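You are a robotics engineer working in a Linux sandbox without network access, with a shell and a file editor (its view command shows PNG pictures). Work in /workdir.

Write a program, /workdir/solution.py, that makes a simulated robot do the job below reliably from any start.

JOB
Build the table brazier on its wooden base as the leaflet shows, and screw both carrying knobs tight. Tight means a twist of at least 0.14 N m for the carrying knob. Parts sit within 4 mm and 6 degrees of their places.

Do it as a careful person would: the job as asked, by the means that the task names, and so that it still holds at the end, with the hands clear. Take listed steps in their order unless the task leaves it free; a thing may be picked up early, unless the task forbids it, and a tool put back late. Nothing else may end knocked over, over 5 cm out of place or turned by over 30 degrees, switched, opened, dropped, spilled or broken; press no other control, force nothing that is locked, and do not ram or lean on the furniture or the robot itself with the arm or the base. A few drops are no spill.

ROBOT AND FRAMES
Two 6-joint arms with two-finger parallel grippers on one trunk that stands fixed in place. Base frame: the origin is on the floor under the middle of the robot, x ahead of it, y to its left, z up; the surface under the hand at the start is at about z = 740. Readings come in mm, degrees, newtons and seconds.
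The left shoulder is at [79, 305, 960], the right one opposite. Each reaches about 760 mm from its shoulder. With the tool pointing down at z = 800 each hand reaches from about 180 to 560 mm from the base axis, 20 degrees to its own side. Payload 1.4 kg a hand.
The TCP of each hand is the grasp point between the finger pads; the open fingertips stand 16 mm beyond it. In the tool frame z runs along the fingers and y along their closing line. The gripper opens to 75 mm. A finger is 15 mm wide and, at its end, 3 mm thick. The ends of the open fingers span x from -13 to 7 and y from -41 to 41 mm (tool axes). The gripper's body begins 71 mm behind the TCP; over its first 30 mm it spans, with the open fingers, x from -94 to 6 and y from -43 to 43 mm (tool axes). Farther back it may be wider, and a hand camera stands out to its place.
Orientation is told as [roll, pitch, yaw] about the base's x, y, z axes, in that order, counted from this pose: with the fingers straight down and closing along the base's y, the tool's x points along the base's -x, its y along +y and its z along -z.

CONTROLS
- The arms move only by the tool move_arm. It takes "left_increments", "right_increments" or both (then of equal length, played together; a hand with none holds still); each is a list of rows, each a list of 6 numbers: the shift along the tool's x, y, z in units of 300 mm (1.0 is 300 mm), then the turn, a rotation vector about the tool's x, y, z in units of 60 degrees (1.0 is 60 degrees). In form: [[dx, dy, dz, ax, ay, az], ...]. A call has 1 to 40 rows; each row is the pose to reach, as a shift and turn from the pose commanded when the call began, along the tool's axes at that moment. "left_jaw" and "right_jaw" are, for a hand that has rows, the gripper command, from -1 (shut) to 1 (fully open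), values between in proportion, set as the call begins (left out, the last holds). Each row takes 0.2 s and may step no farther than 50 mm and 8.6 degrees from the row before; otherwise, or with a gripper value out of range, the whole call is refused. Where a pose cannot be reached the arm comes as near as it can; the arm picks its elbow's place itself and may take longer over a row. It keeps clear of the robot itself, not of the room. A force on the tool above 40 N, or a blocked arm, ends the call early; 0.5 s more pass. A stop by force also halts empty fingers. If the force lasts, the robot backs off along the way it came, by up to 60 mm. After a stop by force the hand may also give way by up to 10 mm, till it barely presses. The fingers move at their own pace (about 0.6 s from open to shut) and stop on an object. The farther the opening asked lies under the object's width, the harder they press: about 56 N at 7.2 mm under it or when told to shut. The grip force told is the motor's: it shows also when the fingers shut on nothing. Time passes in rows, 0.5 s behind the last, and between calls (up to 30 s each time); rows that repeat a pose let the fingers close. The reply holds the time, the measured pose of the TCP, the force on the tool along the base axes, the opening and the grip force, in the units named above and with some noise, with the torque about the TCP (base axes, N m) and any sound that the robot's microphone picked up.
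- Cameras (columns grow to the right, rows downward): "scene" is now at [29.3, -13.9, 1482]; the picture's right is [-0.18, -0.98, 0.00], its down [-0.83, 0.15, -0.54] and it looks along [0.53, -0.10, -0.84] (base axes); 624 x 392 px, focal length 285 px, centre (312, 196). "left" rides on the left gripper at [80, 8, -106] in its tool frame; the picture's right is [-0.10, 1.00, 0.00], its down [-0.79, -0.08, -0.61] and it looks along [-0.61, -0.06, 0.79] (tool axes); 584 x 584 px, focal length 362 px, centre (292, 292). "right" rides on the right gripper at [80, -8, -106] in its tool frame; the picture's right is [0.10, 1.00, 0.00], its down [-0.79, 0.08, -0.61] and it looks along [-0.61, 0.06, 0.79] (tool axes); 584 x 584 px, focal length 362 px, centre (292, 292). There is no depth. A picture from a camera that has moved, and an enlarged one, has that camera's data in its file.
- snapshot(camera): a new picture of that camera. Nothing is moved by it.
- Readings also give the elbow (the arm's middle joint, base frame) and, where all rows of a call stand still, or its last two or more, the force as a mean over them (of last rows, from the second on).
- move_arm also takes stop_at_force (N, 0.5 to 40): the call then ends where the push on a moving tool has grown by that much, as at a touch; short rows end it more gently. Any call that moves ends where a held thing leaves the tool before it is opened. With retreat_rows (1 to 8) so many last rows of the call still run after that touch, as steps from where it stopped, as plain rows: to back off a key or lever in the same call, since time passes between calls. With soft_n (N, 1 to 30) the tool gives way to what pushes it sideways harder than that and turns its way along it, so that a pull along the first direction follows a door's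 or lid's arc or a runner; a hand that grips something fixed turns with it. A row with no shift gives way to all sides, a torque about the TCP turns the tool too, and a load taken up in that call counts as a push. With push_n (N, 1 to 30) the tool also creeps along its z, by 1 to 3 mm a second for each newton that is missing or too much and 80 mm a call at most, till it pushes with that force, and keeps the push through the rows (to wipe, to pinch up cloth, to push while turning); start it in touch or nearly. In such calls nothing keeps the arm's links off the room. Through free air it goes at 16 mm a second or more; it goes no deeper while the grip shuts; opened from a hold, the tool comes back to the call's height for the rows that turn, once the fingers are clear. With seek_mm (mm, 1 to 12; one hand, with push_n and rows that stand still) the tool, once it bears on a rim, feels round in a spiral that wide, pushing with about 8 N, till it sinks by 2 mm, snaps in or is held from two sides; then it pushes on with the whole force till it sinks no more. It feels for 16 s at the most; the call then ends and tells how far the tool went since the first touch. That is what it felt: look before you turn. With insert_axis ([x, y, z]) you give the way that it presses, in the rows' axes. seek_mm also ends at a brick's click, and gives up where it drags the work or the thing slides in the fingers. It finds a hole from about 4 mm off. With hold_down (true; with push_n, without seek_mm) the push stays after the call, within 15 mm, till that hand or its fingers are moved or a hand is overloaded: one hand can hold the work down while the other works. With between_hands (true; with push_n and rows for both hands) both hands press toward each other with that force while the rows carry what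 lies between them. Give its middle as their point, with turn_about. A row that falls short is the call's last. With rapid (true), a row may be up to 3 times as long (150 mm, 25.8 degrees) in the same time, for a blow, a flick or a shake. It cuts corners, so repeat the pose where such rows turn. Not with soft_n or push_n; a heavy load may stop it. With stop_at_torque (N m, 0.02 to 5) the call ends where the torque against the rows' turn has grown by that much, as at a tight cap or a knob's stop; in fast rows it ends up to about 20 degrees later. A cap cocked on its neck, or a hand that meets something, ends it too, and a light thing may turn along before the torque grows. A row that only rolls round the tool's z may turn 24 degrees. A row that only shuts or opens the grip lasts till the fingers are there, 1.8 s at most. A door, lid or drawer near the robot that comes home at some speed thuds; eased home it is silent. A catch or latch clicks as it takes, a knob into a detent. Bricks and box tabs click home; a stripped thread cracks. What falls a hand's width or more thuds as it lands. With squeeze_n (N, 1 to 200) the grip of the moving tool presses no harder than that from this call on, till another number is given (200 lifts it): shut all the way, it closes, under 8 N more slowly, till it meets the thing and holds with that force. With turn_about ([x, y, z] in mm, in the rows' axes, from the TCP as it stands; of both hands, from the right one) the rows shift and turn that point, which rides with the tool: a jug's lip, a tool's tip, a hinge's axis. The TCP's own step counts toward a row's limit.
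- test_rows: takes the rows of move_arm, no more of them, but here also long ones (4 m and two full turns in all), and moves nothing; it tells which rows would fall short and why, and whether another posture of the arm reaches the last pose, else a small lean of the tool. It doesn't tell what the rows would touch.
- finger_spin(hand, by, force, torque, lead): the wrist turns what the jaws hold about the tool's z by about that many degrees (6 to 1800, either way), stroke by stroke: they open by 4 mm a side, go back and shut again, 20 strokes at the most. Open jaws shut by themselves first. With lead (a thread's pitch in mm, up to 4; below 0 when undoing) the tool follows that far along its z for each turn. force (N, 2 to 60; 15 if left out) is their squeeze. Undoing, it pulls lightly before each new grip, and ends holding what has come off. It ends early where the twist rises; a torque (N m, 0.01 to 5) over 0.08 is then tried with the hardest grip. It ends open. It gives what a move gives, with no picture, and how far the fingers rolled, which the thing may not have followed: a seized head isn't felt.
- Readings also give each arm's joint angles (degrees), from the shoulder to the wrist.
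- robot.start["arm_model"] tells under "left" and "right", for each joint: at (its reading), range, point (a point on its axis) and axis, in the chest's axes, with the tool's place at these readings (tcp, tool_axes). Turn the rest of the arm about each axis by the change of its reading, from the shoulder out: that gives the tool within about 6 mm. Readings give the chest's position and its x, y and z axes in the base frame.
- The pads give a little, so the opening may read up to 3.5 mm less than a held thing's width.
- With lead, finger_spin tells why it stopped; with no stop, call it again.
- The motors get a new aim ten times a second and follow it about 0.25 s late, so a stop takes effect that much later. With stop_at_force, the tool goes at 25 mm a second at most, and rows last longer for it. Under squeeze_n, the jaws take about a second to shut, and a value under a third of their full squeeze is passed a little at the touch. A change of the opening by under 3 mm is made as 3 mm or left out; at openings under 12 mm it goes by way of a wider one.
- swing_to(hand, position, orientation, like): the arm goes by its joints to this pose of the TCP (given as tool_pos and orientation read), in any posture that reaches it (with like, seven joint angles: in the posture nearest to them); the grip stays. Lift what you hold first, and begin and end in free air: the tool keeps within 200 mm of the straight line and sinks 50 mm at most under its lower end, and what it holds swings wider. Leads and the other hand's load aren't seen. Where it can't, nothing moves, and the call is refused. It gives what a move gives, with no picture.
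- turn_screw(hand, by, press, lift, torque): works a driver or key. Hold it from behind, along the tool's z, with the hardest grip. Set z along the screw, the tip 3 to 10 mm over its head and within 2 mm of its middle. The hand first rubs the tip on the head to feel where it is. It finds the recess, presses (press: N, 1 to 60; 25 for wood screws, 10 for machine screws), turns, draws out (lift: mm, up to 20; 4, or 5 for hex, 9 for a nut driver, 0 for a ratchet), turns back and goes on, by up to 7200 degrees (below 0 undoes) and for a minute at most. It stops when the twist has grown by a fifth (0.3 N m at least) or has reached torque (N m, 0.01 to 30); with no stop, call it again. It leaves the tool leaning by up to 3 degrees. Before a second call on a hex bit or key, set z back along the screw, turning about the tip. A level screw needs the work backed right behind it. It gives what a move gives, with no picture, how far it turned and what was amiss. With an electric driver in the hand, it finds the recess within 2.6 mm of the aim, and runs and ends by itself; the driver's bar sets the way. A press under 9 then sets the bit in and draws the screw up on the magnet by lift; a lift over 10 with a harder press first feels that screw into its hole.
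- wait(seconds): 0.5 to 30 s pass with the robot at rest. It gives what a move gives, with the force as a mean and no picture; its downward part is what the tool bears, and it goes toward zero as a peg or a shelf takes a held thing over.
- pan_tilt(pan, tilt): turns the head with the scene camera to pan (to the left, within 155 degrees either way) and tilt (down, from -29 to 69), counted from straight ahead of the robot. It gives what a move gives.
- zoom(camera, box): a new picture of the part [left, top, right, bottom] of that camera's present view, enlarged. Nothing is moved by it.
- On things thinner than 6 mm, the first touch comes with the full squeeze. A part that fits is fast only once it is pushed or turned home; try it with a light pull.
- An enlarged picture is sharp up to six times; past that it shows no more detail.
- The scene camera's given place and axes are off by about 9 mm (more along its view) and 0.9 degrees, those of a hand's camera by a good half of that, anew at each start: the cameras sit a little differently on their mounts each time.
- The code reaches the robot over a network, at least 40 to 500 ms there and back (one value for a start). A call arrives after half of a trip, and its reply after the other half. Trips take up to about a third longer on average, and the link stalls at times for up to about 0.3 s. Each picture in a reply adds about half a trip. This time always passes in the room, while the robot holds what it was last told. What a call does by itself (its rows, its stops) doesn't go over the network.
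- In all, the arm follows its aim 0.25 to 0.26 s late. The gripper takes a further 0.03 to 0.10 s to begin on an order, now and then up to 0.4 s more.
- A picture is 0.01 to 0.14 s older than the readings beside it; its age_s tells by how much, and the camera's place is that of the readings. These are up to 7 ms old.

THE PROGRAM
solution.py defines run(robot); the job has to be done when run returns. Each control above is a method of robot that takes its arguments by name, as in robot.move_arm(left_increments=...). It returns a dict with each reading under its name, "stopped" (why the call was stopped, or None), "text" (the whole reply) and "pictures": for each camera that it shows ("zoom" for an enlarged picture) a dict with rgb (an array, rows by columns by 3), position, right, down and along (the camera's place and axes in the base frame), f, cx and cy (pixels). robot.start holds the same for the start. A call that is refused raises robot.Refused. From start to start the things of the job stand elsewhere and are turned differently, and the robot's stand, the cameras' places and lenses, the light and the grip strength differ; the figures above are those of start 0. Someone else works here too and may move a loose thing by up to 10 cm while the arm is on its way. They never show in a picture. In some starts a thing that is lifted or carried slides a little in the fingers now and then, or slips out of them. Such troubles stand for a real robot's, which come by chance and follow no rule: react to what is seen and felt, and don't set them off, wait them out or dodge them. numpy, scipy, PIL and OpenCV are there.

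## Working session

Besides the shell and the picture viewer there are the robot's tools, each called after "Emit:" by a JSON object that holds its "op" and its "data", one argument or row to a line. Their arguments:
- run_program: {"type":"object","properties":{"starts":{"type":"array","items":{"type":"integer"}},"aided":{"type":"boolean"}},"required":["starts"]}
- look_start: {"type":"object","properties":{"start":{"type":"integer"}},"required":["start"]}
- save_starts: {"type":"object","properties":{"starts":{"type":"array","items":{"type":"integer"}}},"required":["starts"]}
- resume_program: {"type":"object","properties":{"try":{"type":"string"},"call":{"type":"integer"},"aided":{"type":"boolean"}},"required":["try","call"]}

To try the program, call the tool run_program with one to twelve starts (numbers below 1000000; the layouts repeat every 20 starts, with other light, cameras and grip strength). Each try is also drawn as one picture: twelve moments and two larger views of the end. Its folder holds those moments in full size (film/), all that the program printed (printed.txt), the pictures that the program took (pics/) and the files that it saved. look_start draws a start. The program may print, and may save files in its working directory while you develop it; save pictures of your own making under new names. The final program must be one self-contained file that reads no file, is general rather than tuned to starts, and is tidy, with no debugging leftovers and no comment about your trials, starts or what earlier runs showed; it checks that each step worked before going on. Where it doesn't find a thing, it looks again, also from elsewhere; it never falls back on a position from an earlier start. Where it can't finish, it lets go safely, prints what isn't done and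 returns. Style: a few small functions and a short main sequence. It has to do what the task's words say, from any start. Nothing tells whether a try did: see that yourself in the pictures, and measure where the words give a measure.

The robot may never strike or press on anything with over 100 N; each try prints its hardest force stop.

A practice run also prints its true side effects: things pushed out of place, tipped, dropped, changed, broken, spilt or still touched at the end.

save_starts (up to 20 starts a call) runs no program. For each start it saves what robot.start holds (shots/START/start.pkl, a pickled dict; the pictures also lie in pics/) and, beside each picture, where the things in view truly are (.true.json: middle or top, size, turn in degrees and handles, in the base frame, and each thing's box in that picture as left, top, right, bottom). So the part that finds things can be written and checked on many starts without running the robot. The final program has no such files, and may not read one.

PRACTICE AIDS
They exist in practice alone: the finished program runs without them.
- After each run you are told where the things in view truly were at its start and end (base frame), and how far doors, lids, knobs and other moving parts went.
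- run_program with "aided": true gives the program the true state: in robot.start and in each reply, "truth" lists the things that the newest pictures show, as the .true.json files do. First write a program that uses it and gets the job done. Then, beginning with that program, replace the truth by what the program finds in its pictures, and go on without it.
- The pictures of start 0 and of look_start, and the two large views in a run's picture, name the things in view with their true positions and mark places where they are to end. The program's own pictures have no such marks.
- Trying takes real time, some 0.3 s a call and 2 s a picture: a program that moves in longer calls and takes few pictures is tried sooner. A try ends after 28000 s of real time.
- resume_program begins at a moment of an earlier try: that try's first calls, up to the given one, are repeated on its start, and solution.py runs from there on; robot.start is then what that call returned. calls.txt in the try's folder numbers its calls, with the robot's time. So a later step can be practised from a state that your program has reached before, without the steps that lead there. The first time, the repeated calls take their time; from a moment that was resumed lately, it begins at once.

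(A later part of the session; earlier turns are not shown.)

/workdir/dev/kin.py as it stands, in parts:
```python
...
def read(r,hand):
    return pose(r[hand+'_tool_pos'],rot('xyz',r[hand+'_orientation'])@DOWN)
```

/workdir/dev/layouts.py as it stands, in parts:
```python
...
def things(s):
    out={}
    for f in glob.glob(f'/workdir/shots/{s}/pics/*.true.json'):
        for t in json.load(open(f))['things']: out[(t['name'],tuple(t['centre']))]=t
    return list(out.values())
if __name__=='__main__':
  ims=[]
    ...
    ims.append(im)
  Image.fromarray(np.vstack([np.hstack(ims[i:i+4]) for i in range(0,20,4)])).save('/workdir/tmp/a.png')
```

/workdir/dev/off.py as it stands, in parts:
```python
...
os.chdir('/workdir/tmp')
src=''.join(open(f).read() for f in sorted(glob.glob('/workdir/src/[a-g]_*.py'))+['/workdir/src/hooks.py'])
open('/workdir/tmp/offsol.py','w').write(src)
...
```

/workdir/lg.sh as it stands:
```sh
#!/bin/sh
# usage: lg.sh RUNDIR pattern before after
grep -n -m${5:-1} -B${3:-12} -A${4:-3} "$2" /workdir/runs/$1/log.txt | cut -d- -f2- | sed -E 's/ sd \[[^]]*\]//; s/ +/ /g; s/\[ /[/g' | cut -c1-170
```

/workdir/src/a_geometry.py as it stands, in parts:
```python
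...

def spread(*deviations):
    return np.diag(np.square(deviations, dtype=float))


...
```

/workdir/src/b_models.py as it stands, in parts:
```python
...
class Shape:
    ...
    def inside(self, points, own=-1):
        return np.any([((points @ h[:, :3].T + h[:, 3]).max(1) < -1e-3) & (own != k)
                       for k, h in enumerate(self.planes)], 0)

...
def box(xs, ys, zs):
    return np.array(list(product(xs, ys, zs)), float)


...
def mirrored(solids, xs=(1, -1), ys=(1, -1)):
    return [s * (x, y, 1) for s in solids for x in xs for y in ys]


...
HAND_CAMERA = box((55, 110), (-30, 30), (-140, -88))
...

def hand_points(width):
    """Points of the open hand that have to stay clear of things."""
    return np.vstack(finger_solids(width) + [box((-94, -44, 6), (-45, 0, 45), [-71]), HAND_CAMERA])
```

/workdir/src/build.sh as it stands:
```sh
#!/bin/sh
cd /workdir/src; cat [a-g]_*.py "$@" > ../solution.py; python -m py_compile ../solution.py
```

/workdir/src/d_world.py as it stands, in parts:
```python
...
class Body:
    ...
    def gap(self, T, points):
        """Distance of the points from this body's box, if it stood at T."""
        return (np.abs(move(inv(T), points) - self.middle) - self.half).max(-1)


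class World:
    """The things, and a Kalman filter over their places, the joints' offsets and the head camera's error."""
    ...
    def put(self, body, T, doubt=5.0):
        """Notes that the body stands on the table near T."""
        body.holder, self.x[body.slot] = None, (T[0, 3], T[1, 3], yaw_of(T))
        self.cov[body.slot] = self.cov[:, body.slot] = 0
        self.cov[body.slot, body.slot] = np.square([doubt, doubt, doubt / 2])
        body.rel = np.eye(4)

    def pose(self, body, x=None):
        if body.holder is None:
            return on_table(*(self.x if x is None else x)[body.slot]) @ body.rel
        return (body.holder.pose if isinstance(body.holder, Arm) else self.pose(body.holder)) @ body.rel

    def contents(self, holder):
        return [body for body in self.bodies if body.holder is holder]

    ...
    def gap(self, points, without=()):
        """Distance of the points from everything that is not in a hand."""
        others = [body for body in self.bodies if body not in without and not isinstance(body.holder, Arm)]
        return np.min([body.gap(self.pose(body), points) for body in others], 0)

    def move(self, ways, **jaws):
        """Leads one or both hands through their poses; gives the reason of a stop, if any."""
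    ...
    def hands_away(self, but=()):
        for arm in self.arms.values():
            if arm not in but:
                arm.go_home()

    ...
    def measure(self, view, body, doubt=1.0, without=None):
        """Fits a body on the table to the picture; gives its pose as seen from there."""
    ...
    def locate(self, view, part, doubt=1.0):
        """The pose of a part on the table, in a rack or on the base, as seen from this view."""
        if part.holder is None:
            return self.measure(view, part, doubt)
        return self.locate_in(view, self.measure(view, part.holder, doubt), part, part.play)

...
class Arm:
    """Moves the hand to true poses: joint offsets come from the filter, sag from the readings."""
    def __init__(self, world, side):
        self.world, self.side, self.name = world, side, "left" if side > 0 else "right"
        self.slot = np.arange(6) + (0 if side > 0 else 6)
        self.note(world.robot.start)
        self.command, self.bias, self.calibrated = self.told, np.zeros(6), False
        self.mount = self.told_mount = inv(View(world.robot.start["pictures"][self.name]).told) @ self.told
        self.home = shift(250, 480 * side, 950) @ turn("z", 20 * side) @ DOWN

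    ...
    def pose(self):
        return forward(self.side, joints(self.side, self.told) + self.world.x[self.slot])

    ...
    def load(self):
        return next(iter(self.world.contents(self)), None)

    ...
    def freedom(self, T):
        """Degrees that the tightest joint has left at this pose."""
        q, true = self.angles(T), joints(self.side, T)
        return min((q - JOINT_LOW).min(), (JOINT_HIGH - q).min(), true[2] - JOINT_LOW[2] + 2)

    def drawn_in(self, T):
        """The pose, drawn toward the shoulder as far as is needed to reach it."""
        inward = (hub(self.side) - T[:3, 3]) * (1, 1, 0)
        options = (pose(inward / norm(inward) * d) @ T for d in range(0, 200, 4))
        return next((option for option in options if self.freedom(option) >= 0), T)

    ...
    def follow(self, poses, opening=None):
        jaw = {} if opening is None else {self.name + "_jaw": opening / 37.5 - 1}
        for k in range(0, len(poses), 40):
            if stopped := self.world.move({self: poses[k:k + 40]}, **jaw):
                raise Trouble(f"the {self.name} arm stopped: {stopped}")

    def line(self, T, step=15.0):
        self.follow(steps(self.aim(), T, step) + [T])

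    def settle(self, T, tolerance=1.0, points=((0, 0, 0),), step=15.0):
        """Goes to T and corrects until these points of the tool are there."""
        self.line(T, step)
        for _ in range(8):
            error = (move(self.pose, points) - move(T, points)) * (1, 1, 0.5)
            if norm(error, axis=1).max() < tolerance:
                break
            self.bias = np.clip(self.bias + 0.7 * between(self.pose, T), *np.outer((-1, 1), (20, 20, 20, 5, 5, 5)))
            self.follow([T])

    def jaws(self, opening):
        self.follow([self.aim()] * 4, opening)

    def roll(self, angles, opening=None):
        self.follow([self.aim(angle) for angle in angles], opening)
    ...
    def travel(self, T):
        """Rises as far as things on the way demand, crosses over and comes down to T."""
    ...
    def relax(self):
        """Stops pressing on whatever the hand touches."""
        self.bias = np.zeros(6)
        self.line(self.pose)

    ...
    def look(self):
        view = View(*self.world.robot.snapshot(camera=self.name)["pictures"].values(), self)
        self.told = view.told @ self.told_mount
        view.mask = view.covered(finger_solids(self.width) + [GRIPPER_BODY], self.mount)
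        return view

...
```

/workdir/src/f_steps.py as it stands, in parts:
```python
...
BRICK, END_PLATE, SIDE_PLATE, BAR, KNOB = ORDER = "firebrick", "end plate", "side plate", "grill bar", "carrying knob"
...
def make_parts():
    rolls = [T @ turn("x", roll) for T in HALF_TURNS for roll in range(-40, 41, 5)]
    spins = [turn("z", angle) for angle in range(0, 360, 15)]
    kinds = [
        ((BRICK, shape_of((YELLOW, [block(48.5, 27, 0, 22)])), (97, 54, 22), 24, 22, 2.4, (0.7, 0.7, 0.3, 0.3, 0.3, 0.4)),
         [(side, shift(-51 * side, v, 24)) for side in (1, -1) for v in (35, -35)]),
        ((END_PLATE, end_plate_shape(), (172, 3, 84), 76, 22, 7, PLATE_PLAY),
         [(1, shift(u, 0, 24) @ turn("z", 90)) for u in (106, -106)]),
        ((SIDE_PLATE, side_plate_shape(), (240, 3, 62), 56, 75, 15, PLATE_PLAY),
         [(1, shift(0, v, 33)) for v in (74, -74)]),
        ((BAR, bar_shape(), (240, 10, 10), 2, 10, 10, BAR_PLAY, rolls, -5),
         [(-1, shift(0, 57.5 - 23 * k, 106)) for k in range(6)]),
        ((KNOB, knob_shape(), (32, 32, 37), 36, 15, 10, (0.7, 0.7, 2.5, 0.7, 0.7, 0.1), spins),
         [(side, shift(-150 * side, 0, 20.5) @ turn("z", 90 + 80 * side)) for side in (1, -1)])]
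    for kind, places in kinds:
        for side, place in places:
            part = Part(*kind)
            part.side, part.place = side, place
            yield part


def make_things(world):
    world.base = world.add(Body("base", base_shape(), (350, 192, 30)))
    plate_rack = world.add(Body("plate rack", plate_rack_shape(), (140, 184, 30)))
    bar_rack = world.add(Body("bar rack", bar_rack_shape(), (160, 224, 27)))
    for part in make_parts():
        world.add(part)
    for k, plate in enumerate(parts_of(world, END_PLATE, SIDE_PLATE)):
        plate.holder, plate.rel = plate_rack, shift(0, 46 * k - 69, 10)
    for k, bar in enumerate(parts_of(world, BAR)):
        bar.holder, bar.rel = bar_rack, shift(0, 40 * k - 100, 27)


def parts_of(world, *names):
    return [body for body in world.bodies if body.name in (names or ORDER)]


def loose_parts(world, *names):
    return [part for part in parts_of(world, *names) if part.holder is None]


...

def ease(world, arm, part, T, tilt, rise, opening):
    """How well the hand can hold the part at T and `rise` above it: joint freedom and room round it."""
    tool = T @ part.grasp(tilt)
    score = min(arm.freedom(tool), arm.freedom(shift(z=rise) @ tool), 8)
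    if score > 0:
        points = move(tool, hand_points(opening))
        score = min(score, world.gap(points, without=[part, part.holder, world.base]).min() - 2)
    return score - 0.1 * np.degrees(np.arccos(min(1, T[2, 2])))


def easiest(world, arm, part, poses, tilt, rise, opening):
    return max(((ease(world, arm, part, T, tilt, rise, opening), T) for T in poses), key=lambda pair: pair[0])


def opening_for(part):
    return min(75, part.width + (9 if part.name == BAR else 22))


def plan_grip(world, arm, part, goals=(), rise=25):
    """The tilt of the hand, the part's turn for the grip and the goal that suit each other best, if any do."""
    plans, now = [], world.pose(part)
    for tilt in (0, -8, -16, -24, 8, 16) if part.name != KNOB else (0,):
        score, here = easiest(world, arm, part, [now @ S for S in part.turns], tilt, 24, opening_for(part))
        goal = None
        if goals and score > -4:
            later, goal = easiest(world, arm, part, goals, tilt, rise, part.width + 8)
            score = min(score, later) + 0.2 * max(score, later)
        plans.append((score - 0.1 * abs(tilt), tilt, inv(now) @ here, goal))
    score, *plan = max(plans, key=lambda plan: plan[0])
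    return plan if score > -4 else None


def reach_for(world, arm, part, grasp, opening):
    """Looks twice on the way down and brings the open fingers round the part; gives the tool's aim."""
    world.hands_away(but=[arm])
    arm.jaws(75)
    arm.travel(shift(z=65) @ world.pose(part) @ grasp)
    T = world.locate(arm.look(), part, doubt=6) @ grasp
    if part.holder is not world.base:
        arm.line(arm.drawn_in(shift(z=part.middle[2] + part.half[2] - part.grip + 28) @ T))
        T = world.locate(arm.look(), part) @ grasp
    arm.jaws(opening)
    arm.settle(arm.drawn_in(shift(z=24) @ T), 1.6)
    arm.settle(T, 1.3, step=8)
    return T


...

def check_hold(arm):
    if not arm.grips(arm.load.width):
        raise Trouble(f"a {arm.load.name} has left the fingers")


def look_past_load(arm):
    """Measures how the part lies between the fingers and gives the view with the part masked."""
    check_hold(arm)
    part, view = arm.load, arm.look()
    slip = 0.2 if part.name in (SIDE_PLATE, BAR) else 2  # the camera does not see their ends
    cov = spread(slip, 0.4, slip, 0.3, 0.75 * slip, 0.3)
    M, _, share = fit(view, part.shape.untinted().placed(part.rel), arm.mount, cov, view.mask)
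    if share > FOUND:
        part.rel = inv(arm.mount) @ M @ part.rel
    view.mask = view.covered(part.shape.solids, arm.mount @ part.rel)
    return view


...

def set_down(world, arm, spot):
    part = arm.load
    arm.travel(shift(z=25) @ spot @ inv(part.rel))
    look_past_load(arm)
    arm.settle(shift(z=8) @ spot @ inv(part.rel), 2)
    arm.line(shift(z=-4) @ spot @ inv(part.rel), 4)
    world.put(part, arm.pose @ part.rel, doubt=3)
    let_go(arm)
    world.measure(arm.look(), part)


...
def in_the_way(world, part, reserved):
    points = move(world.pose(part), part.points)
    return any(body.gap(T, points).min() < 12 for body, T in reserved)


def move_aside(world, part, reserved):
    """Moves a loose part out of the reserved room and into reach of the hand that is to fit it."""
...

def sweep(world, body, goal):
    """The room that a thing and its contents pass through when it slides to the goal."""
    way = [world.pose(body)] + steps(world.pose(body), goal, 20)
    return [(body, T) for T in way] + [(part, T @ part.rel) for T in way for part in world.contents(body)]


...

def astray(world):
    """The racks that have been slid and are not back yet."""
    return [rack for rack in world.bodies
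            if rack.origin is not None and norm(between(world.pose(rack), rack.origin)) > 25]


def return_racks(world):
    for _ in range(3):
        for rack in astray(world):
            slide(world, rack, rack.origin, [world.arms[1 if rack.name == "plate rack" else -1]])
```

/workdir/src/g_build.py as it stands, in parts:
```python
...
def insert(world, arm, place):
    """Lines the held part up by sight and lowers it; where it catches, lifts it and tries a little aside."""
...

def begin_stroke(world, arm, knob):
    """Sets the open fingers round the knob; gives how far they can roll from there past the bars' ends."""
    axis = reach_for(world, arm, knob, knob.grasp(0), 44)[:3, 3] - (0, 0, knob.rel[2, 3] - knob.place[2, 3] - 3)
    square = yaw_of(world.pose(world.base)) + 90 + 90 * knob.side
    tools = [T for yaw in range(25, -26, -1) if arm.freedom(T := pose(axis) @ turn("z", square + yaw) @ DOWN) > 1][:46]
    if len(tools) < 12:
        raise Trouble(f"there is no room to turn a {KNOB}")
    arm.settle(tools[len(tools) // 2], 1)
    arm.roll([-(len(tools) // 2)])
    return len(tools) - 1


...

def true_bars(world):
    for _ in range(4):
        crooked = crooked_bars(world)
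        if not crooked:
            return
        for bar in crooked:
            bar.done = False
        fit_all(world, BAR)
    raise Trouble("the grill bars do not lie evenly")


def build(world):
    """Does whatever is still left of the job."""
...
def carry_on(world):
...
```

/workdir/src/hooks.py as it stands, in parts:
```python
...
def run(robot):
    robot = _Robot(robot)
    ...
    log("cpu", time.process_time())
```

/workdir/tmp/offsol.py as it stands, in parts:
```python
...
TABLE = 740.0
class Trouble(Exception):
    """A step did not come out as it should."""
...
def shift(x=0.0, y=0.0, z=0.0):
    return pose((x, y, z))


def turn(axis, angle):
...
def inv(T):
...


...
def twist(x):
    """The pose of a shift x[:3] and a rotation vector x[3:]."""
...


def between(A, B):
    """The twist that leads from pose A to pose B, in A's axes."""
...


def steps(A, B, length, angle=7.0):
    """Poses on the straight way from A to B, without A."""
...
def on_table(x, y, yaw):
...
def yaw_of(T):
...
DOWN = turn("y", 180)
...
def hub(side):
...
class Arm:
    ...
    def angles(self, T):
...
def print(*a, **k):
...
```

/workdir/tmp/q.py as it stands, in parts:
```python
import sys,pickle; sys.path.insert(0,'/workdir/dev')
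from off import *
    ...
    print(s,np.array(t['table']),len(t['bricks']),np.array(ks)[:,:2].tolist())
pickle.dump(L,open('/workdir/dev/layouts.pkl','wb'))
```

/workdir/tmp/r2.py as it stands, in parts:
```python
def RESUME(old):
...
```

```bash
cd /workdir; python - <<'EOF'
import re
def sub(f,a,b,n=1):
    s=open('src/'+f).read(); assert s.count(a)>=1,(f,a); open('src/'+f,'w').write(s.replace(a,b) if n==0 else s.replace(a,b,n))
def cut(f,a,b,new):
    s=open('src/'+f).read(); i=s.index(a); j=s.index(b,i) if b else len(s); open('src/'+f,'w').write(s[:i]+new+s[j:])
cut('b_models.py','def hand_points',None,'''def hand_points(width):
    """Points all over the open hand, which have to stay clear of things."""
    sections = np.array([(16, 7, -7, 3), (-42, 9, -62, 20), (-53, 9, -94, 26), (-100, 9, -94, 26)])
    levels = np.vstack([np.linspace(a, b, n, endpoint=False) for a, b, n in zip(sections, sections[1:], (9, 4, 2))])
    fingers = [box((front, (front + back) / 2, back), (width / 2, width / 2 + thick), [z]) for z, front, back, thick in levels]
    return np.vstack(mirrored(fingers, xs=[1]) + [box(range(-94, 9, 17), range(-45, 46, 15), [-66]), HAND_CAMERA])


''')
cut('d_world.py','    def settle','    def jaws','''    def settle(self, T, tolerance=1.0, points=((0, 0, 0),), step=15.0):
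        """Goes to T and corrects until these points of the tool are there."""
        self.line(T, step)
        for _ in range(8):
            error = (move(self.pose, points) - move(T, points)) * (1, 1, 0.5)
            if norm(error, axis=1).max() < tolerance:
                return
            bias = self.bias + 0.7 * between(self.pose, T)
            self.bias = np.clip(bias, (-20, -20, -28, -5, -5, -5), (20, 20, 14, 5, 5, 5))
            self.follow([T])
        if norm(between(self.pose, T)[:3]) > 7:
            raise Trouble(f"something is in the way of the {self.name} hand")

''')
cut('f_steps.py','def reach_for','def check_hold','''def reach_for(world, arm, part, tilt, here, opening):
    """Looks twice on the way down and brings the open fingers round the part; gives the tool's aim."""
    def over(T, height):
        return T @ here @ shift(z=height) @ part.grasp(tilt)

    world.hands_away(but=[arm])
    arm.jaws(75)
    arm.travel(over(world.pose(part), 65))
    T = world.locate(arm.look(), part, doubt=6)
    if part.holder is not world.base:
        arm.line(arm.drawn_in(over(T, part.middle[2] + part.half[2] - part.grip + 28)))
        T = world.locate(arm.look(), part)
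    arm.jaws(opening)
    arm.settle(arm.drawn_in(over(T, 24)), 1.6)
    arm.settle(over(T, 0), 1.3, step=8)
    return over(T, 0)


def pick(world, arm, part, tilt, here):
    T = reach_for(world, arm, part, tilt, here, opening_for(part))
    arm.jaws(0)
    if not arm.grips(part.width):
        raise Trouble(f"a {part.name} was not gripped")
    off = between(arm.pose, T) * (1, 0, 1, 0, 1, 0)
    part.holder, part.rel = arm, twist(off) @ inv(part.grasp(tilt))
    arm.settle(arm.drawn_in(shift(z=30) @ arm.pose), 3, step=6)
    check_hold(arm)


''')
sub('g_build.py','reach_for(world, arm, knob, knob.grasp(0), 44)','reach_for(world, arm, knob, 0, np.eye(4), 44)')
sub('f_steps.py','range(-40, 41, 5)','range(-30, 31, 5)')
cut('f_steps.py','def sweep','def astray','''def sweep(world, body, way):
    """The room that a thing and its contents pass through when it slides along these poses."""
    corners = [world.pose(body)] + way
    poses = corners[:1] + [T for A, B in zip(corners, way) for T in steps(A, B, 20)]
    return [(body, T) for T in poses] + [(part, T @ part.rel) for T in poses for part in world.contents(body)]


def way_is_clear(world, body, way):
    """Whether the slide keeps on the table and away from the base and the racks."""
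    if any(move(T, body.points)[:, 0].min() < world.table[0] - 10 for T in way):
        return False
    skip = [body] + world.contents(body) + loose_parts(world)
    now = min(world.gap(move(world.pose(b), b.points), skip).min() for b in [body] + world.contents(body))
    return all(world.gap(move(T, b.points), skip).min() > min(12, now - 1) for b, T in sweep(world, body, way)[::-1])


def handle(world, arm, body, way):
    """Where on the base or a rack the hand can grip it for this slide, and how wide the grip is."""
    points, width = {"base": ([(-106 * arm.side, -33, 48)], 12), "bar rack": ([(-67, -108, 30), (67, -108, 30)], 16),
                     "plate rack": (box((-48, 48), (-77, -90), [32]), 24)}[body.name]
    options = []
    for point, tilt in product(points, (10, 20, 28, 34, 42)):
        grasp = pose(point) @ turn("z", 90) @ DOWN @ turn("y", -tilt)
        tools = [T @ grasp for T in [world.pose(body), shift(z=25) @ world.pose(body)] + way]
        room = world.gap(move(tools[0], hand_points(width + 24)), [body] + loose_parts(world)).min()
        options.append((min(*map(arm.freedom, tools), room, 8) - 0.05 * tilt, grasp))
    score, grasp = max(options, key=lambda option: option[0])
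    return (grasp, width) if score > -2.5 else None


def drag(world, body, goal, grasps):
    """Pulls on until the hands' readings tell that the gripped thing is at the goal."""
    aim = now = world.pose(body)
    for _ in range(4):
        way = steps(aim, aim @ twist(between(now, goal)), 9, 2)[:40]
        stopped, aim = world.move({arm: [T @ grasp for T in way] for arm, grasp in grasps.items()}), way[-1]
        seen = np.mean([between(goal, arm.pose @ inv(grasp)) for arm, grasp in grasps.items()], 0)
        now = goal @ twist(seen * (1, 1, 0, 0, 0, 1))
        if stopped or norm(seen[:2]) < 5:
            break
    world.put(body, now, doubt=6)
    for arm in grasps:
        arm.relax()


def slide(world, body, way, arms):
    """Grips the base or a rack with those hands that reach it and slides it along these poses."""
    grips = {arm: grip for arm in arms if (grip := handle(world, arm, body, way))}
    if not grips:
        raise Trouble(f"the {body.name} is out of reach")
    world.hands_away(but=grips)
    for arm, (grasp, width) in grips.items():
        arm.jaws(width + 30)
        arm.travel(shift(z=50) @ world.pose(body) @ grasp)
        T = world.measure(arm.look(), body, doubt=6)
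        arm.settle(arm.drawn_in(shift(z=25) @ T @ grasp), 2)
        arm.settle(T @ grasp, 1.5, step=8)
        arm.jaws(0)
        if not arm.grips(width):
            raise Trouble(f"the {body.name} was not gripped")
    grasps = {arm: inv(world.pose(body)) @ arm.pose for arm in grips}
    for goal in way:
        drag(world, body, goal, grasps)
    for arm, (grasp, width) in grips.items():
        arm.jaws(width + 24)
        arm.line(arm.drawn_in(shift(z=50) @ arm.aim()))
        world.measure(arm.look(), body)


def clear_way(world, body, way):
    reserved = sweep(world, body, way)
    for part in sorted(loose_parts(world), key=lambda part: (part.name != BRICK, -abs(world.pose(part)[1, 3]))):
        if body is world.base or in_the_way(world, part, reserved):
            move_aside(world, part, reserved)


def stretch(world, T):
    """How far the hands have to reach for the farthest place on a base that stands at T."""
    return max(norm((T @ part.place)[:2, 3] - hub(part.side)[:2]) + 0.3 * part.rise for part in parts_of(world))


def way_for_base(world):
    """The way, straight or round a corner, to the handiest place that the base can get to."""
    start = world.pose(world.base)
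    goals = [on_table(*goal) for goal in product(range(340, 450, 10), range(-40, 70, 10), range(-102, -77, 6))]
    goals.sort(key=lambda T: max(stretch(world, T), 495) + 0.03 * norm(between(start, T)) + 0.4 * abs(yaw_of(T) + 90))
    for goal in goals:
        for way in [goal], [on_table(goal[0, 3], start[1, 3], yaw_of(goal)), goal]:
            if way_is_clear(world, world.base, way):
                return way
    raise Trouble("there is no room to bring the base into reach")


def bring_base(world):
    """Slides the base to where both hands can work on all of it."""
    for _ in range(4):
        way = way_for_base(world)
        if stretch(world, world.pose(world.base)) < max(stretch(world, way[-1]) + 6, 510):
            return
        clear_way(world, world.base, way)
        slide(world, world.base, way, world.arms.values())
    raise Trouble("the base did not slide into reach")


def bring_rack(world, arm, rack):
    """Slides a rack nearer, by no more than its last part needs."""
    start, last = world.pose(rack), world.contents(rack)[-1]
    options = [(norm((dx, dy, 2 * yaw)), shift(-dx, dy) @ start @ turn("z", yaw))
               for dx, dy, yaw in product(range(10, 200, 10), range(-60, 61, 20), (-10, 0, 10))]
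    for _, goal in sorted(options, key=lambda option: option[0]):
        poses = [shift(x=10) @ goal @ last.rel @ S for S in last.turns]
        if easiest(world, arm, last, poses, 0, 24, 0)[0] > -3 and way_is_clear(world, rack, [goal]):
            clear_way(world, rack, [goal])
            rack.origin = start if rack.origin is None else rack.origin
            return slide(world, rack, [goal], [arm])
    raise Trouble(f"there is no room to bring the {rack.name} into reach")


''')
sub('f_steps.py','slide(world, rack, rack.origin, [','slide(world, rack, [rack.origin], [')
EOF
cat > dev/dry.py <<'EOF'
# kinematic dry run of the planning with ideal arms and perfect sight
import sys,pickle,inspect,time; sys.path.insert(0,'/workdir/dev')
import os,glob,numpy as np
from multiprocessing import Pool
g={}
exec(''.join(open(f).read() for f in sorted(glob.glob('/workdir/src/[a-g]_*.py'))),g); globals().update(g)
np.set_printoptions(precision=0,suppress=True,linewidth=200)
L=pickle.load(open('/workdir/dev/layouts.pkl','rb'))
START=pickle.load(open('/workdir/shots/0/start.pkl','rb'))
class R: Refused=KeyError; start=START
notes=[]
def ctx():
    st=inspect.stack(0); fs=[f.function for f in st]
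    part=next((f.frame.f_locals.get('part') or f.frame.f_locals.get('knob') for f in st if f.function in('pick','insert','set_down','tighten','mount','right_knob')),None)
    return [f for f in fs if f in('pick','insert','set_down','tighten','slide','drag','calibrate','go_home','travel','let_go','right_knob','hand_over')][::-1],part
def wmove(w,ways,**jaws):
    for arm,way in ways.items():
        if (j:=jaws.get(arm.name+'_jaw')) is not None: arm.width=max((j+1)*37.5,3) if j>-1 else 3
        for T in way:
            x=between(arm.command,T)
            if norm(x[:3])>50 or norm(x[3:5])>.3 and norm(x[3:])>8.6: notes.append(('step',ctx()[0],x))
            arm.command=arm.told=T
            fr=arm.freedom(T)
            if fr<-2.5: c,p=ctx(); notes.append(('reach',arm.name,c,p and p.name,round(fr)))
            P=move(T,hand_points(max(arm.width,arm.load.width if arm.load else 0)))
            if P[:,2].min()<TABLE+1: notes.append(('table',ctx()[0]))
            for b in w.bodies:
                if isinstance(b.holder,Arm): continue
                B=w.pose(b); k=b.gap(B,P)<(20 if b is w.base else 0)
                if k.any() and b.shape.inside(move(inv(B),P[k])).any():
                    c,p=ctx()
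                    if b is not p and 'drag' not in c and not ('slide' in c and arm.width<4): notes.append(('hit',arm.name,c,p and p.name,b.name))
World.move=wmove
World.measure=lambda w,v,b,doubt=1,without=None:w.pose(b)
World.locate=lambda w,v,b,doubt=1:w.pose(b)
Arm.look=lambda a:None; Arm.grips=lambda a,w:True
g['look_past_load']=lambda a:None; g['true_bars']=lambda w:None
def tighten(w,knob):
    a=w.arms[knob.side]; s=g['begin_stroke'](w,a,knob); notes.append(('stroke',s)); g['let_go'](a); return True
g['tighten']=tighten
_slide=g['slide']
def slide(w,b,way,arms):
    s=w.pose(b); hs=[g['handle'](w,a,b,way) for a in arms]
    notes.append(('SLIDE',b.name,len(way),(way[-1]-s)[:2,3].round().tolist() if b is not w.base else (way[-1][:2,3].tolist(),round(yaw_of(way[-1])),round(g['stretch'](w,way[-1]))),[h and round(np.degrees(np.arccos(-h[0][2,2]))) for h in hs],len(w.contents(b))))
    return _slide(w,b,way,arms)
g['slide']=slide
_sd=g['set_down']; cnt=[0]
def sd(*a): cnt[0]+=1; return _sd(*a)
g['set_down']=sd
def make(seed):
    rng=np.random.default_rng(seed); t=L[seed%20]; amp=0 if seed<20 else 1
    w=World(R); make_things(w); w.table=(max(t['table'][0],190)+8,-640,620)
    for a in w.arms.values(): a.calibrated=True; a.command=a.told=a.home
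    for b in w.contents(None): w.put(b,on_table(5000,0,0))
    ps=[t['base'],t['plate rack'],t['bar rack']]+(t['bricks']+[(340,-300,0)])[:4]+(t['knobs']+[(330,-60,0)])[:2]
    for b,p in zip(w.contents(None),ps):
        for k in range(3000):
            T=on_table(*(np.array(p)+(amp*(1+k/30)+k/10*(not amp))*rng.normal(size=3)*((10,15,5) if b.name not in ORDER else (20,40,40)))); w.put(b,T)
            pts=np.vstack([move(w.pose(c),c.points) for c in [b]+w.contents(b)])
            if b.name not in ORDER and not amp or w.gap(pts,[b]+w.contents(b)).min()>13 and pts[:,0].min()>w.table[0] and (b.name not in ORDER or T[0,3]<460): break
    for name in (BRICK,KNOB):
        parts=loose_parts(w,name)
        for part,slot in zip(parts,sorted((p.slot for p in parts),key=lambda s:-w.x[s[1]])): part.slot=slot
    return w
def one(seed):
    notes.clear(); cnt[0]=0; w=make(seed); t=time.process_time()
    try: g['build'](w); w.hands_away(); res='ok'
    except Trouble as e: res='FAIL '+str(e)
    out=[]
    for n in map(str,notes):
        n=n.replace("'","")
        if n not in out and not (n.startswith('(stroke') and int(n[9:-1])>35): out.append(n)
    return f'{seed} {res} moved {cnt[0]} {time.process_time()-t:.0f}s '+' '.join(out)
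if __name__=='__main__':
    with Pool() as p:
        for r in p.imap(one,range(int(sys.argv[1]),int(sys.argv[2]))): print(r[:int(os.environ.get('W',520))],flush=True)
EOF
nproc; export OMP_NUM_THREADS=1; time python dev/dry.py 0 20
```

```text
2
0 FAIL there is no room to bring the base into reach moved 0 0s 
1 ok moved 3 8s (SLIDE, base, 1, ([360.0, 30.0], -90, 490), [10, 10], 0) (hit, left, [insert], firebrick, base) (hit, right, [insert], firebrick, base) (stroke, 26)
2 ok moved 3 9s (SLIDE, base, 1, ([360.0, 30.0], -90, 490), [10, 20], 0) (hit, left, [insert], firebrick, base) (hit, right, [insert], firebrick, base) (stroke, 26)
3 ok moved 4 9s (SLIDE, base, 1, ([360.0, 30.0], -90, 490), [10, 10], 0) (hit, left, [insert], firebrick, base) (hit, right, [insert], firebrick, base) (stroke, 26)
4 ok moved 4 9s (SLIDE, base, 1, ([400.0, 30.0], -90, 520), [20, 28], 0) (hit, left, [insert], firebrick, base) (hit, right, [insert], firebrick, base) (SLIDE, plate rack, 1, [-40.0, 0.0], [10], 1) (stroke, 29) (SLIDE, plate rack, 1, [40.0, 0.0], [10], 0)
5 ok moved 3 8s (SLIDE, base, 1, ([360.0, 30.0], -90, 490), [10, 10], 0) (hit, left, [insert], firebrick, base) (hit, right, [insert], firebrick, base) (SLIDE, plate rack, 1, [-90.0, -40.0], [10], 2) (stroke, 26) (SLIDE, plate rack, 1, [90.0, 40.0], [10], 0)
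6 ok moved 2 8s (SLIDE, base, 1, ([360.0, 30.0], -90, 490), [10, 10], 0) (hit, left, [insert], firebrick, base) (hit, right, [insert], firebrick, base) (SLIDE, plate rack, 1, [-110.0, -40.0], [20], 3) (stroke, 26) (SLIDE, plate rack, 1, [110.0, 40.0], [10], 0)
7 FAIL there is no room to bring the plate rack into reach moved 3 6s (SLIDE, base, 2, ([360.0, 30.0], -90, 490), [20, 10], 0) (hit, left, [insert], firebrick, base) (hit, right, [insert], firebrick, base)
8 ok moved 4 9s (SLIDE, base, 1, ([360.0, 30.0], -90, 490), [10, 10], 0) (hit, left, [insert], firebrick, base) (hit, left, [pick], firebrick, carrying knob) (hit, right, [insert], firebrick, base) (stroke, 26)
9 ok moved 3 9s (SLIDE, base, 1, ([360.0, 30.0], -90, 490), [10, 10], 0) (hit, left, [insert], firebrick, base) (hit, right, [insert], firebrick, base) (SLIDE, plate rack, 1, [-70.0, 0.0], [10], 2) (stroke, 26) (SLIDE, plate rack, 1, [70.0, -0.0], [10], 0)
10 ok moved 3 9s (SLIDE, base, 1, ([360.0, 30.0], -90, 490), [10, 10], 0) (hit, left, [insert], firebrick, base) (hit, right, [insert], firebrick, base) (SLIDE, plate rack, 1, [-80.0, -20.0], [10], 2) (stroke, 26) (SLIDE, plate rack, 1, [80.0, 20.0], [10], 0)
11 ok moved 4 9s (SLIDE, base, 2, ([350.0, 10.0], -90, 497), [20, 10], 0) (hit, left, [insert], firebrick, base) (hit, right, [insert], firebrick, base) (SLIDE, plate rack, 1, [-20.0, 0.0], [10], 1) (stroke, 32) (stroke, 28)
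12 ok moved 4 9s (SLIDE, base, 1, ([360.0, 30.0], -90, 490), [10, 10], 0) (hit, left, [insert], firebrick, base) (hit, right, [insert], firebrick, base) (stroke, 26)
13 ok moved 2 8s (SLIDE, base, 1, ([360.0, 30.0], -90, 490), [10, 10], 0) (hit, left, [insert], firebrick, base) (hit, right, [insert], firebrick, base) (SLIDE, plate rack, 1, [-80.0, 0.0], [10], 2) (stroke, 26) (SLIDE, plate rack, 1, [80.0, 0.0], [10], 0)
14 ok moved 3 9s (SLIDE, base, 1, ([360.0, 30.0], -90, 490), [10, 10], 0) (hit, left, [insert], firebrick, base) (hit, right, [insert], firebrick, base) (SLIDE, plate rack, 1, [-70.0, -20.0], [10], 2) (stroke, 26) (SLIDE, plate rack, 1, [70.0, 20.0], [10], 0)
15 ok moved 3 9s (SLIDE, base, 2, ([340.0, 20.0], -78, 495), [10, 10], 0) (hit, left, [insert], firebrick, base) (hit, right, [insert], firebrick, base) (stroke, 18)
16 ok moved 4 9s (SLIDE, base, 1, ([360.0, 30.0], -90, 490), [10, 10], 0) (hit, left, [insert], firebrick, base) (hit, right, [insert], firebrick, base) (stroke, 26)
17 ok moved 4 9s (SLIDE, base, 1, ([360.0, 30.0], -90, 490), [20, 10], 0) (hit, left, [insert], firebrick, base) (hit, right, [insert], firebrick, base) (SLIDE, plate rack, 1, [-70.0, -20.0], [10], 2) (stroke, 26) (SLIDE, plate rack, 1, [70.0, 20.0], [10], 0)
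18 ok moved 3 9s (SLIDE, base, 2, ([350.0, 20.0], -90, 489), [10, 10], 0) (hit, left, [insert], firebrick, base) (hit, right, [insert], firebrick, base) (stroke, 34) (stroke, 27)
19 ok moved 4 9s (SLIDE, base, 1, ([360.0, 30.0], -90, 490), [20, 10], 0) (hit, left, [insert], firebrick, base) (hit, right, [insert], firebrick, base) (SLIDE, plate rack, 1, [-100.0, 40.0], [10], 2) (stroke, 26) (SLIDE, plate rack, 1, [100.0, -40.0], [10], 0)
real	1m28.074s
user	2m47.524s
sys	0m0.563s
```

```bash
cd /workdir; cat > tmp/ed.py <<'EOF'
def sub(f,a,b,n=1):
    s=open('/workdir/src/'+f).read(); assert s.count(a)>=1,(f,a); open('/workdir/src/'+f,'w').write(s.replace(a,b) if n==0 else s.replace(a,b,n))
def cut(f,a,b,new):
    s=open('/workdir/src/'+f).read(); i=s.index(a); j=s.index(b,i) if b else len(s); open('/workdir/src/'+f,'w').write(s[:i]+new+s[j:])
EOF
python - <<'EOF'
import sys; sys.path.insert(0,'/workdir/tmp')
from ed import *
cut('f_steps.py','def way_is_clear','def handle','''def overhang(world, body, T):
    return max(0, world.table[0] - move(T, body.points)[:, 0].min())


def find_way(world, body, goals):
    """A slide to the first of these goals that can be got to, straight or round a corner, past the base and the racks."""
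    start, skip = world.pose(body), [body] + world.contents(body) + loose_parts(world)
    needed = min(12, *(world.gap(move(world.pose(b), b.points), skip).min() - 1 for b in [body] + world.contents(body)))
    for goal in goals:
        corners = [on_table(A[0, 3], B[1, 3], yaw_of(A)) for A, B in ((goal, start), (start, goal))]
        for way in [goal], [corners[0], goal], [corners[1], goal]:
            if overhang(world, body, goal) < 30 and all(world.gap(move(T, b.points), skip).min() > needed
                                                        for b, T in sweep(world, body, way)[::-1]):
                return way
    raise Trouble(f"there is no room to slide the {body.name}")


''')
cut('f_steps.py','def way_for_base','def astray','''def bring_base(world):
    """Slides the base to where both hands can work on all of it."""
    def cost(T):
        return (max(stretch(world, T), 498) + 0.5 * overhang(world, base, T) + 0.4 * abs(yaw_of(T) + 93)
                + 0.03 * norm(between(world.pose(base), T)))

    base = world.base
    goals = [on_table(*goal) for goal in product(range(340, 450, 10), range(-40, 70, 10), range(-103, -82, 5))]
    for _ in range(4):
        way = find_way(world, base, sorted(goals, key=cost))
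        if cost(world.pose(base)) < cost(way[-1]) + 10:
            return
        clear_way(world, base, way)
        slide(world, base, way, world.arms.values())
    raise Trouble("the base did not slide into reach")


def bring_rack(world, arm, rack):
    """Slides a rack nearer, by no more than its last part needs."""
    def handy(T):
        return easiest(world, arm, last, [shift(x=10) @ T @ last.rel @ S for S in last.turns], 0, 24, 0)[0] > -3

    start, last = world.pose(rack), world.contents(rack)[-1]
    moves = sorted(product(range(10, 200, 10), range(-60, 101, 20), (-10, 0, 10)), key=lambda m: norm(m * np.array([1, 1, 2])))
    way = find_way(world, rack, filter(handy, (shift(-dx, dy * arm.side) @ start @ turn("z", yaw) for dx, dy, yaw in moves)))
    clear_way(world, rack, way)
    rack.origin = start if rack.origin is None else rack.origin
    slide(world, rack, way, [arm])


''')
cut('f_steps.py','def return_racks',None,'''def return_racks(world):
    for _ in range(3):
        for rack in astray(world):
            goals = [shift(y=dy) @ rack.origin for dy in (0, 8, -8, 16, -16)]
            slide(world, rack, find_way(world, rack, goals), [world.arms[1 if rack.name == "plate rack" else -1]])


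''')
sub('f_steps.py','for tilt in (0, -8, -16, -24, 8, 16) if part.name != KNOB else (0,):','for tilt in {KNOB: [0], END_PLATE: range(-32, 17, 8)}.get(part.name, range(-24, 17, 8)):')
s=open('dev/dry.py').read()
s=s.replace("if b is not p and 'drag' not in c","if b is not p and 'drag' not in c and not (b is w.base and p and p.name==BRICK and c==['insert'])")
s=s.replace("int(n[9:-1])>35","int(n[9:-1])>28")
s=s.replace("_sd=g['set_down']","""_pick=g['pick']
def pk(w,a,p,tilt,here):
    T=w.pose(p)@here@p.grasp(tilt); f=min(a.freedom(T),a.freedom(shift(z=24)@T))
    if f<1 or abs(tilt)>24: notes.append(('pk',p.name[:3],tilt,round(f),round(np.degrees(np.arccos(min(1,here[2,2]))))))
    return _pick(w,a,p,tilt,here)
g['pick']=pk
_ins=g['insert']
def ins(w,a,place):
    T=w.pose(w.base)@place@inv(a.load.rel); f=min(a.freedom(T),a.freedom(shift(z=a.load.rise+10)@T))
    if f<1: notes.append(('in',a.load.name[:3],round(f)))
    return _ins(w,a,place)
g['insert']=ins
_sd=g['set_down']""")
open('dev/dry.py','w').write(s)
EOF
export OMP_NUM_THREADS=1; time python dev/dry.py 0 20
```

```text
0 ok moved 5 9s (SLIDE, base, 2, ([390.0, -10.0], -88, 540), [34, 20], 0) (pk, end, -32, 44, 0) (pk, sid, 8, 0, 0) (SLIDE, bar rack, 1, [-20.0, 0.0], [10], 1)
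1 ok moved 3 8s (SLIDE, base, 1, ([370.0, 30.0], -93, 495), [10, 10], 0) (pk, sid, 16, 1, 0) (stroke, 23)
2 ok moved 3 8s (SLIDE, base, 1, ([370.0, 30.0], -93, 495), [10, 20], 0) (stroke, 23)
3 ok moved 4 9s (SLIDE, base, 1, ([370.0, 30.0], -93, 495), [10, 10], 0) (stroke, 23)
4 ok moved 4 9s (SLIDE, base, 1, ([390.0, 30.0], -93, 510), [20, 28], 0) (SLIDE, plate rack, 1, [-40.0, 0.0], [10], 1) (stroke, 24) (SLIDE, plate rack, 1, [40.0, 0.0], [10], 0)
5 ok moved 4 9s (SLIDE, base, 1, ([370.0, 30.0], -93, 495), [10, 10], 0) (pk, end, 16, -1, 0) (SLIDE, plate rack, 1, [-90.0, -40.0], [10], 2) (stroke, 23) (SLIDE, plate rack, 1, [90.0, 40.0], [10], 0)
6 ok moved 2 7s (SLIDE, base, 1, ([370.0, 30.0], -93, 495), [10, 10], 0) (SLIDE, plate rack, 1, [-110.0, -40.0], [20], 3) (stroke, 23) (SLIDE, plate rack, 1, [110.0, 40.0], [10], 0)
7 ok moved 4 9s (SLIDE, base, 2, ([370.0, 30.0], -88, 498), [20, 10], 0) (SLIDE, plate rack, 2, [-50.0, 60.0], [10], 1) (in, gri, 1) (SLIDE, plate rack, 2, [50.0, -60.0], [10], 0)
8 ok moved 4 8s (SLIDE, base, 1, ([370.0, 30.0], -93, 495), [10, 10], 0) (hit, left, [pick], firebrick, carrying knob) (stroke, 23)
9 ok moved 3 8s (SLIDE, base, 1, ([370.0, 30.0], -93, 495), [10, 10], 0) (SLIDE, plate rack, 1, [-70.0, 0.0], [10], 2) (stroke, 23) (SLIDE, plate rack, 1, [70.0, -0.0], [10], 0)
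10 ok moved 4 9s (SLIDE, base, 1, ([370.0, 30.0], -93, 495), [10, 10], 0) (SLIDE, plate rack, 1, [-80.0, -20.0], [10], 2) (stroke, 23) (SLIDE, plate rack, 1, [80.0, 20.0], [10], 0)
11 ok moved 4 9s (SLIDE, base, 2, ([360.0, 10.0], -93, 500), [20, 10], 0) (SLIDE, plate rack, 1, [-20.0, 0.0], [10], 1) (stroke, 26)
12 ok moved 3 8s (SLIDE, base, 1, ([370.0, 30.0], -93, 495), [10, 10], 0) (stroke, 23)
13 ok moved 2 8s (SLIDE, base, 1, ([370.0, 30.0], -93, 495), [10, 10], 0) (SLIDE, plate rack, 1, [-80.0, 0.0], [10], 2) (stroke, 23) (SLIDE, plate rack, 1, [80.0, 0.0], [10], 0)
14 ok moved 4 9s (SLIDE, base, 1, ([370.0, 30.0], -93, 495), [10, 10], 0) (SLIDE, plate rack, 1, [-80.0, 20.0], [10], 2) (stroke, 23) (SLIDE, plate rack, 1, [80.0, -20.0], [10], 0)
15 ok moved 3 8s (SLIDE, base, 1, ([340.0, -10.0], -98, 499), [10, 10], 0) (stroke, 22)
16 ok moved 4 9s (SLIDE, base, 1, ([360.0, 20.0], -93, 492), [10, 10], 0) (pk, sid, 16, -2, 0) (stroke, 24)
17 ok moved 4 9s (SLIDE, base, 1, ([370.0, 30.0], -93, 495), [20, 10], 0) (SLIDE, plate rack, 1, [-80.0, 0.0], [10], 2) (stroke, 23) (SLIDE, plate rack, 1, [80.0, 0.0], [10], 0)
18 ok moved 3 9s (SLIDE, base, 2, ([350.0, 10.0], -93, 494), [10, 10], 0) (in, gri, -1) (stroke, 25)
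19 ok moved 4 9s (SLIDE, base, 1, ([370.0, 30.0], -93, 495), [20, 10], 0) (SLIDE, plate rack, 1, [-100.0, 40.0], [10], 2) (stroke, 23) (SLIDE, plate rack, 1, [100.0, -40.0], [10], 0)
real	1m31.857s
user	2m57.017s
sys	0m0.663s
```

```bash
cd /workdir; python - <<'EOF'
import sys; sys.path.insert(0,'/workdir/tmp')
from ed import *
cut('f_steps.py','def ease','def reach_for','''def ease(world, arm, part, T, tilt, rise, opening):
    """How well the hand can hold the part at T and `rise` above it: joint freedom and room round it."""
    tool = T @ part.grasp(tilt)
    score = min(arm.freedom(tool), arm.freedom(shift(z=rise) @ tool), 8)
    if score > -4:
        points = move(tool, hand_points(opening))
        score = min(score, world.gap(points, without=[part, part.holder, world.base]).min() - 2)
    return score


def easiest(world, arm, part, poses, tilt, rise, opening):
    options = ((ease(world, arm, part, T, tilt, rise, opening), T) for T in poses)
    return max(options, key=lambda option: option[0] - 0.1 * lean_of(option[1]))


def opening_for(part):
    return min(75, part.width + (9 if part.name == BAR else 22))


def plan_grip(world, arm, part, goals=(), rise=25, least=0):
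    """The tilt of the hand, the part's turn for the grip and the goal that suit each other best, if any do."""
    plans, now = [], world.pose(part)
    for tilt in {KNOB: [0], END_PLATE: range(-32, 17, 8)}.get(part.name, range(-24, 17, 8)):
        first, here = easiest(world, arm, part, [now @ S for S in part.turns], tilt, 24, opening_for(part))
        later, goal = easiest(world, arm, part, goals, tilt, rise, part.width + 8) if goals and first > least else (8, None)
        if first > least and later > -4:
            score = min(first, later) + 0.2 * max(first, later) - 0.1 * (abs(tilt) + lean_of(here))
            plans.append((score, tilt, inv(now) @ here, goal))
    return max(plans, key=lambda plan: plan[0])[1:] if plans else None


''')
sub('a_geometry.py','def spread','''def lean_of(T):
    return np.degrees(np.arccos(np.clip(T[2, 2], -1, 1)))


def spread''')
sub('f_steps.py','range(-30, 31, 5)','range(-35, 36, 5)')
sub('f_steps.py','''                return way
    raise Trouble(f"there is no room to slide the {body.name}")
''','''                return way
''')
sub('f_steps.py','abs(yaw_of(T) + 93)','abs(yaw_of(T) + 87)')
sub('f_steps.py','range(-103, -82, 5)','range(-97, -81, 5)')
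sub('f_steps.py','if cost(world.pose(base)) < cost(way[-1]) + 10:','if not way or cost(world.pose(base)) < cost(way[-1]) + 10:')
sub('f_steps.py','''0, 24, 0)[0] > -3''','''0, 24, 0)[0] > 0''')
sub('f_steps.py','''    clear_way(world, rack, way)
    rack.origin = start if rack.origin is None else rack.origin
    slide(world, rack, way, [arm])
''','''    if way and handle(world, arm, rack, way):
        clear_way(world, rack, way)
        rack.origin = start if rack.origin is None else rack.origin
        slide(world, rack, way, [arm])
''')
sub('f_steps.py','''            goals = [shift(y=dy) @ rack.origin for dy in (0, 8, -8, 16, -16)]
            slide(world, rack, find_way(world, rack, goals), [world.arms[1 if rack.name == "plate rack" else -1]])
''','''            way = find_way(world, rack, [shift(y=dy) @ rack.origin for dy in (0, 8, -8, 16, -16)]) or [rack.origin]
            slide(world, rack, way, [world.arms[1 if rack.name == "plate rack" else -1]])
''')
sub('g_build.py','''    for _ in range(3):
        for arm in arms:
            if plan := plan_grip(world, arm, part, goals, part.rise + 10):''','''    for least in (0, 0, -4):
        for arm in arms:
            if plan := plan_grip(world, arm, part, goals, part.rise + 10, least):''')
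EOF
cat > resume.py <<'EOF'
# usage: resume.py RUNDIR CALL [file_with_RESUME]
import sys,glob,base64,subprocess
d=f'/workdir/runs/{sys.argv[1]}'
subprocess.run(['/workdir/src/build.sh','hooks.py'])
blob=base64.b64encode(open(f'{d}/state_{sys.argv[2]}.pkl','rb').read()).decode()
code=open(sys.argv[3]).read() if len(sys.argv)>3 else 'def RESUME(w): carry_on(w)\n'
open('/workdir/solution.py','a').write(f'\nCALLS={sys.argv[2]}\n'+code+f'\nBLOB="{blob}"\n')
print(d.split('/')[-1],len(blob))
EOF
./lg.sh 019_start41 "TROUBLE in" 0 60 | grep -E "find carr|n=2|CHECK|find True" | tail -12; d=runs/019_start41; python mont.py tmp/m.png 2 1 $d/f035.jpg $d/f044.jpg; export OMP_NUM_THREADS=1; (python dev/dry.py 20 80 > tmp/dry.log 2>&1 &)
```

```text
[111 210] fit 44 n=2 share 0.54 w 224 d [29.2 10.2 -0.1 0. -0. -0.5] 0.3s
[111 210] -> find True [325. -51. 740. -0.]
[111 210] CHECKPOINT bring_base 111
[114 228] fit 45 n=2 share 0.37 w 218 d [5.1 -0.5 0.1 0.1 0. 0.3] 0.3s
[116 230] fit 46 n=2 share 0.42 w 223 d [0.8 -1.8 -0.4 -0. 0. -0.2] 0.4s
[121 238] CHECKPOINT recover 121
[131 255] -> find True [503. -10. 740. -83.]
[132 255] -> find True [566. 351. 740. -122.]
[133 255] -> find True [539. -378. 740. -97.]
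[134 255] -> find True [369. 429. 740. 177.]
[135 255] -> find True [343. 329. 740. -0.]
[136 255] -> find True [275. -239. 740. -175.]
```

View /workdir/tmp/m.png

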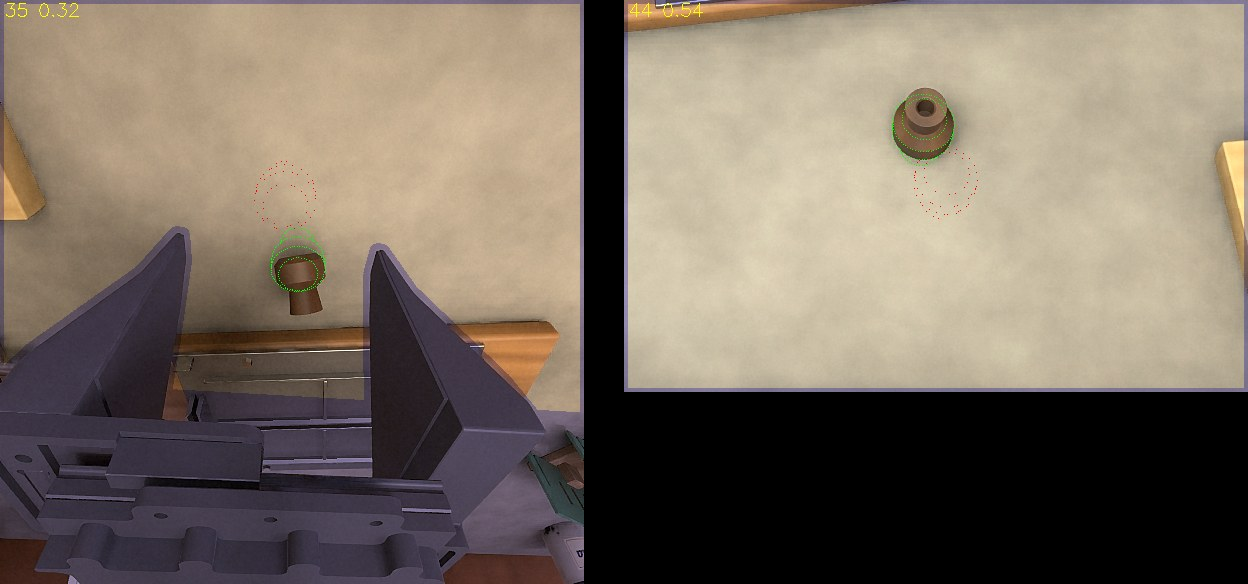

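```bash
cd /workdir; cat > tmp/q.py <<'EOF'
import sys; sys.path.insert(0,'/workdir/dev')
from off import *
w=load(19,93,41); g,r=w.arms[-1],w.arms[1]
res=[]
for x,z,lean,yaw in product(range(300,500,40),range(900,1100,40),(-20,0,20),(0,)):
  for spin in range(0,360,30):
    K=shift(x,0,z)@turn('z',yaw)@turn('x',-90+lean)@turn('z',spin)   # knob z toward +y
    G=K@shift(z=-2)
    for s2 in (90,-90):
        Rv=K@turn('z',s2)@shift(z=36)@DOWN
        res.append((round(min(g.freedom(G),r.freedom(Rv),r.freedom(Rv@shift(z=-50)))),x,z,lean,spin,s2,g.angles(G).round(),r.angles(Rv).round()))
for a in sorted(res,key=lambda a:-a[0])[:12]: print(a)
EOF
python tmp/q.py
```

```text
(2, 300, 980, 0, 120, 90, array([ 26.,  12., 131., -50., -64.,  28.]), array([-26.,   2., 149., -63.,  66.,  59.]))
(2, 300, 1020, 0, 90, 90, array([ 28.,  -2., 131., -36., -62.,  -2.]), array([-26.,  -6., 148., -54.,  65.,  89.]))
(2, 300, 1020, 0, 120, 90, array([ 26.,   3., 127., -38., -64.,  28.]), array([-26., -11., 145., -46.,  66.,  59.]))
(2, 300, 1060, 0, 90, 90, array([ 28.,  -8., 125., -24., -62.,  -2.]), array([-26., -17., 143., -38.,  65.,  89.]))
(2, 300, 1060, 0, 120, 90, array([ 26.,  -3., 122., -27., -64.,  28.]), array([-26., -20., 139., -31.,  66.,  59.]))
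(1, 300, 980, 0, 150, 90, array([ 24.,  18., 128., -54., -66.,  58.]), array([-24.,  -0., 144., -56.,  68.,  29.]))
(1, 300, 1020, 0, 150, 90, array([ 24.,   9., 125., -42., -66.,  58.]), array([-24., -11., 140., -41.,  68.,  29.]))
(1, 300, 1060, 0, 150, 90, array([ 24.,   3., 121., -31., -66.,  58.]), array([-24., -18., 134., -28.,  68.,  29.]))
(0, 300, 940, 0, 180, 90, array([ 24.,  35., 128., -70., -66.,  88.]), array([-22.,  14., 142., -68.,  70.,  -1.]))
(0, 300, 980, 0, 0, -90, array([ 33.,  14., 146., -67., -57., -92.]), array([-22.,   2., 139., -53.,  70.,  -1.]))
(0, 300, 980, 0, 180, 90, array([ 24.,  24., 128., -59., -66.,  88.]), array([-22.,   2., 139., -53.,  70.,  -1.]))
(0, 300, 1020, 0, 0, -90, array([ 33.,   0., 143., -51., -57., -92.]), array([-22.,  -7., 135., -40.,  70.,  -1.]))
```

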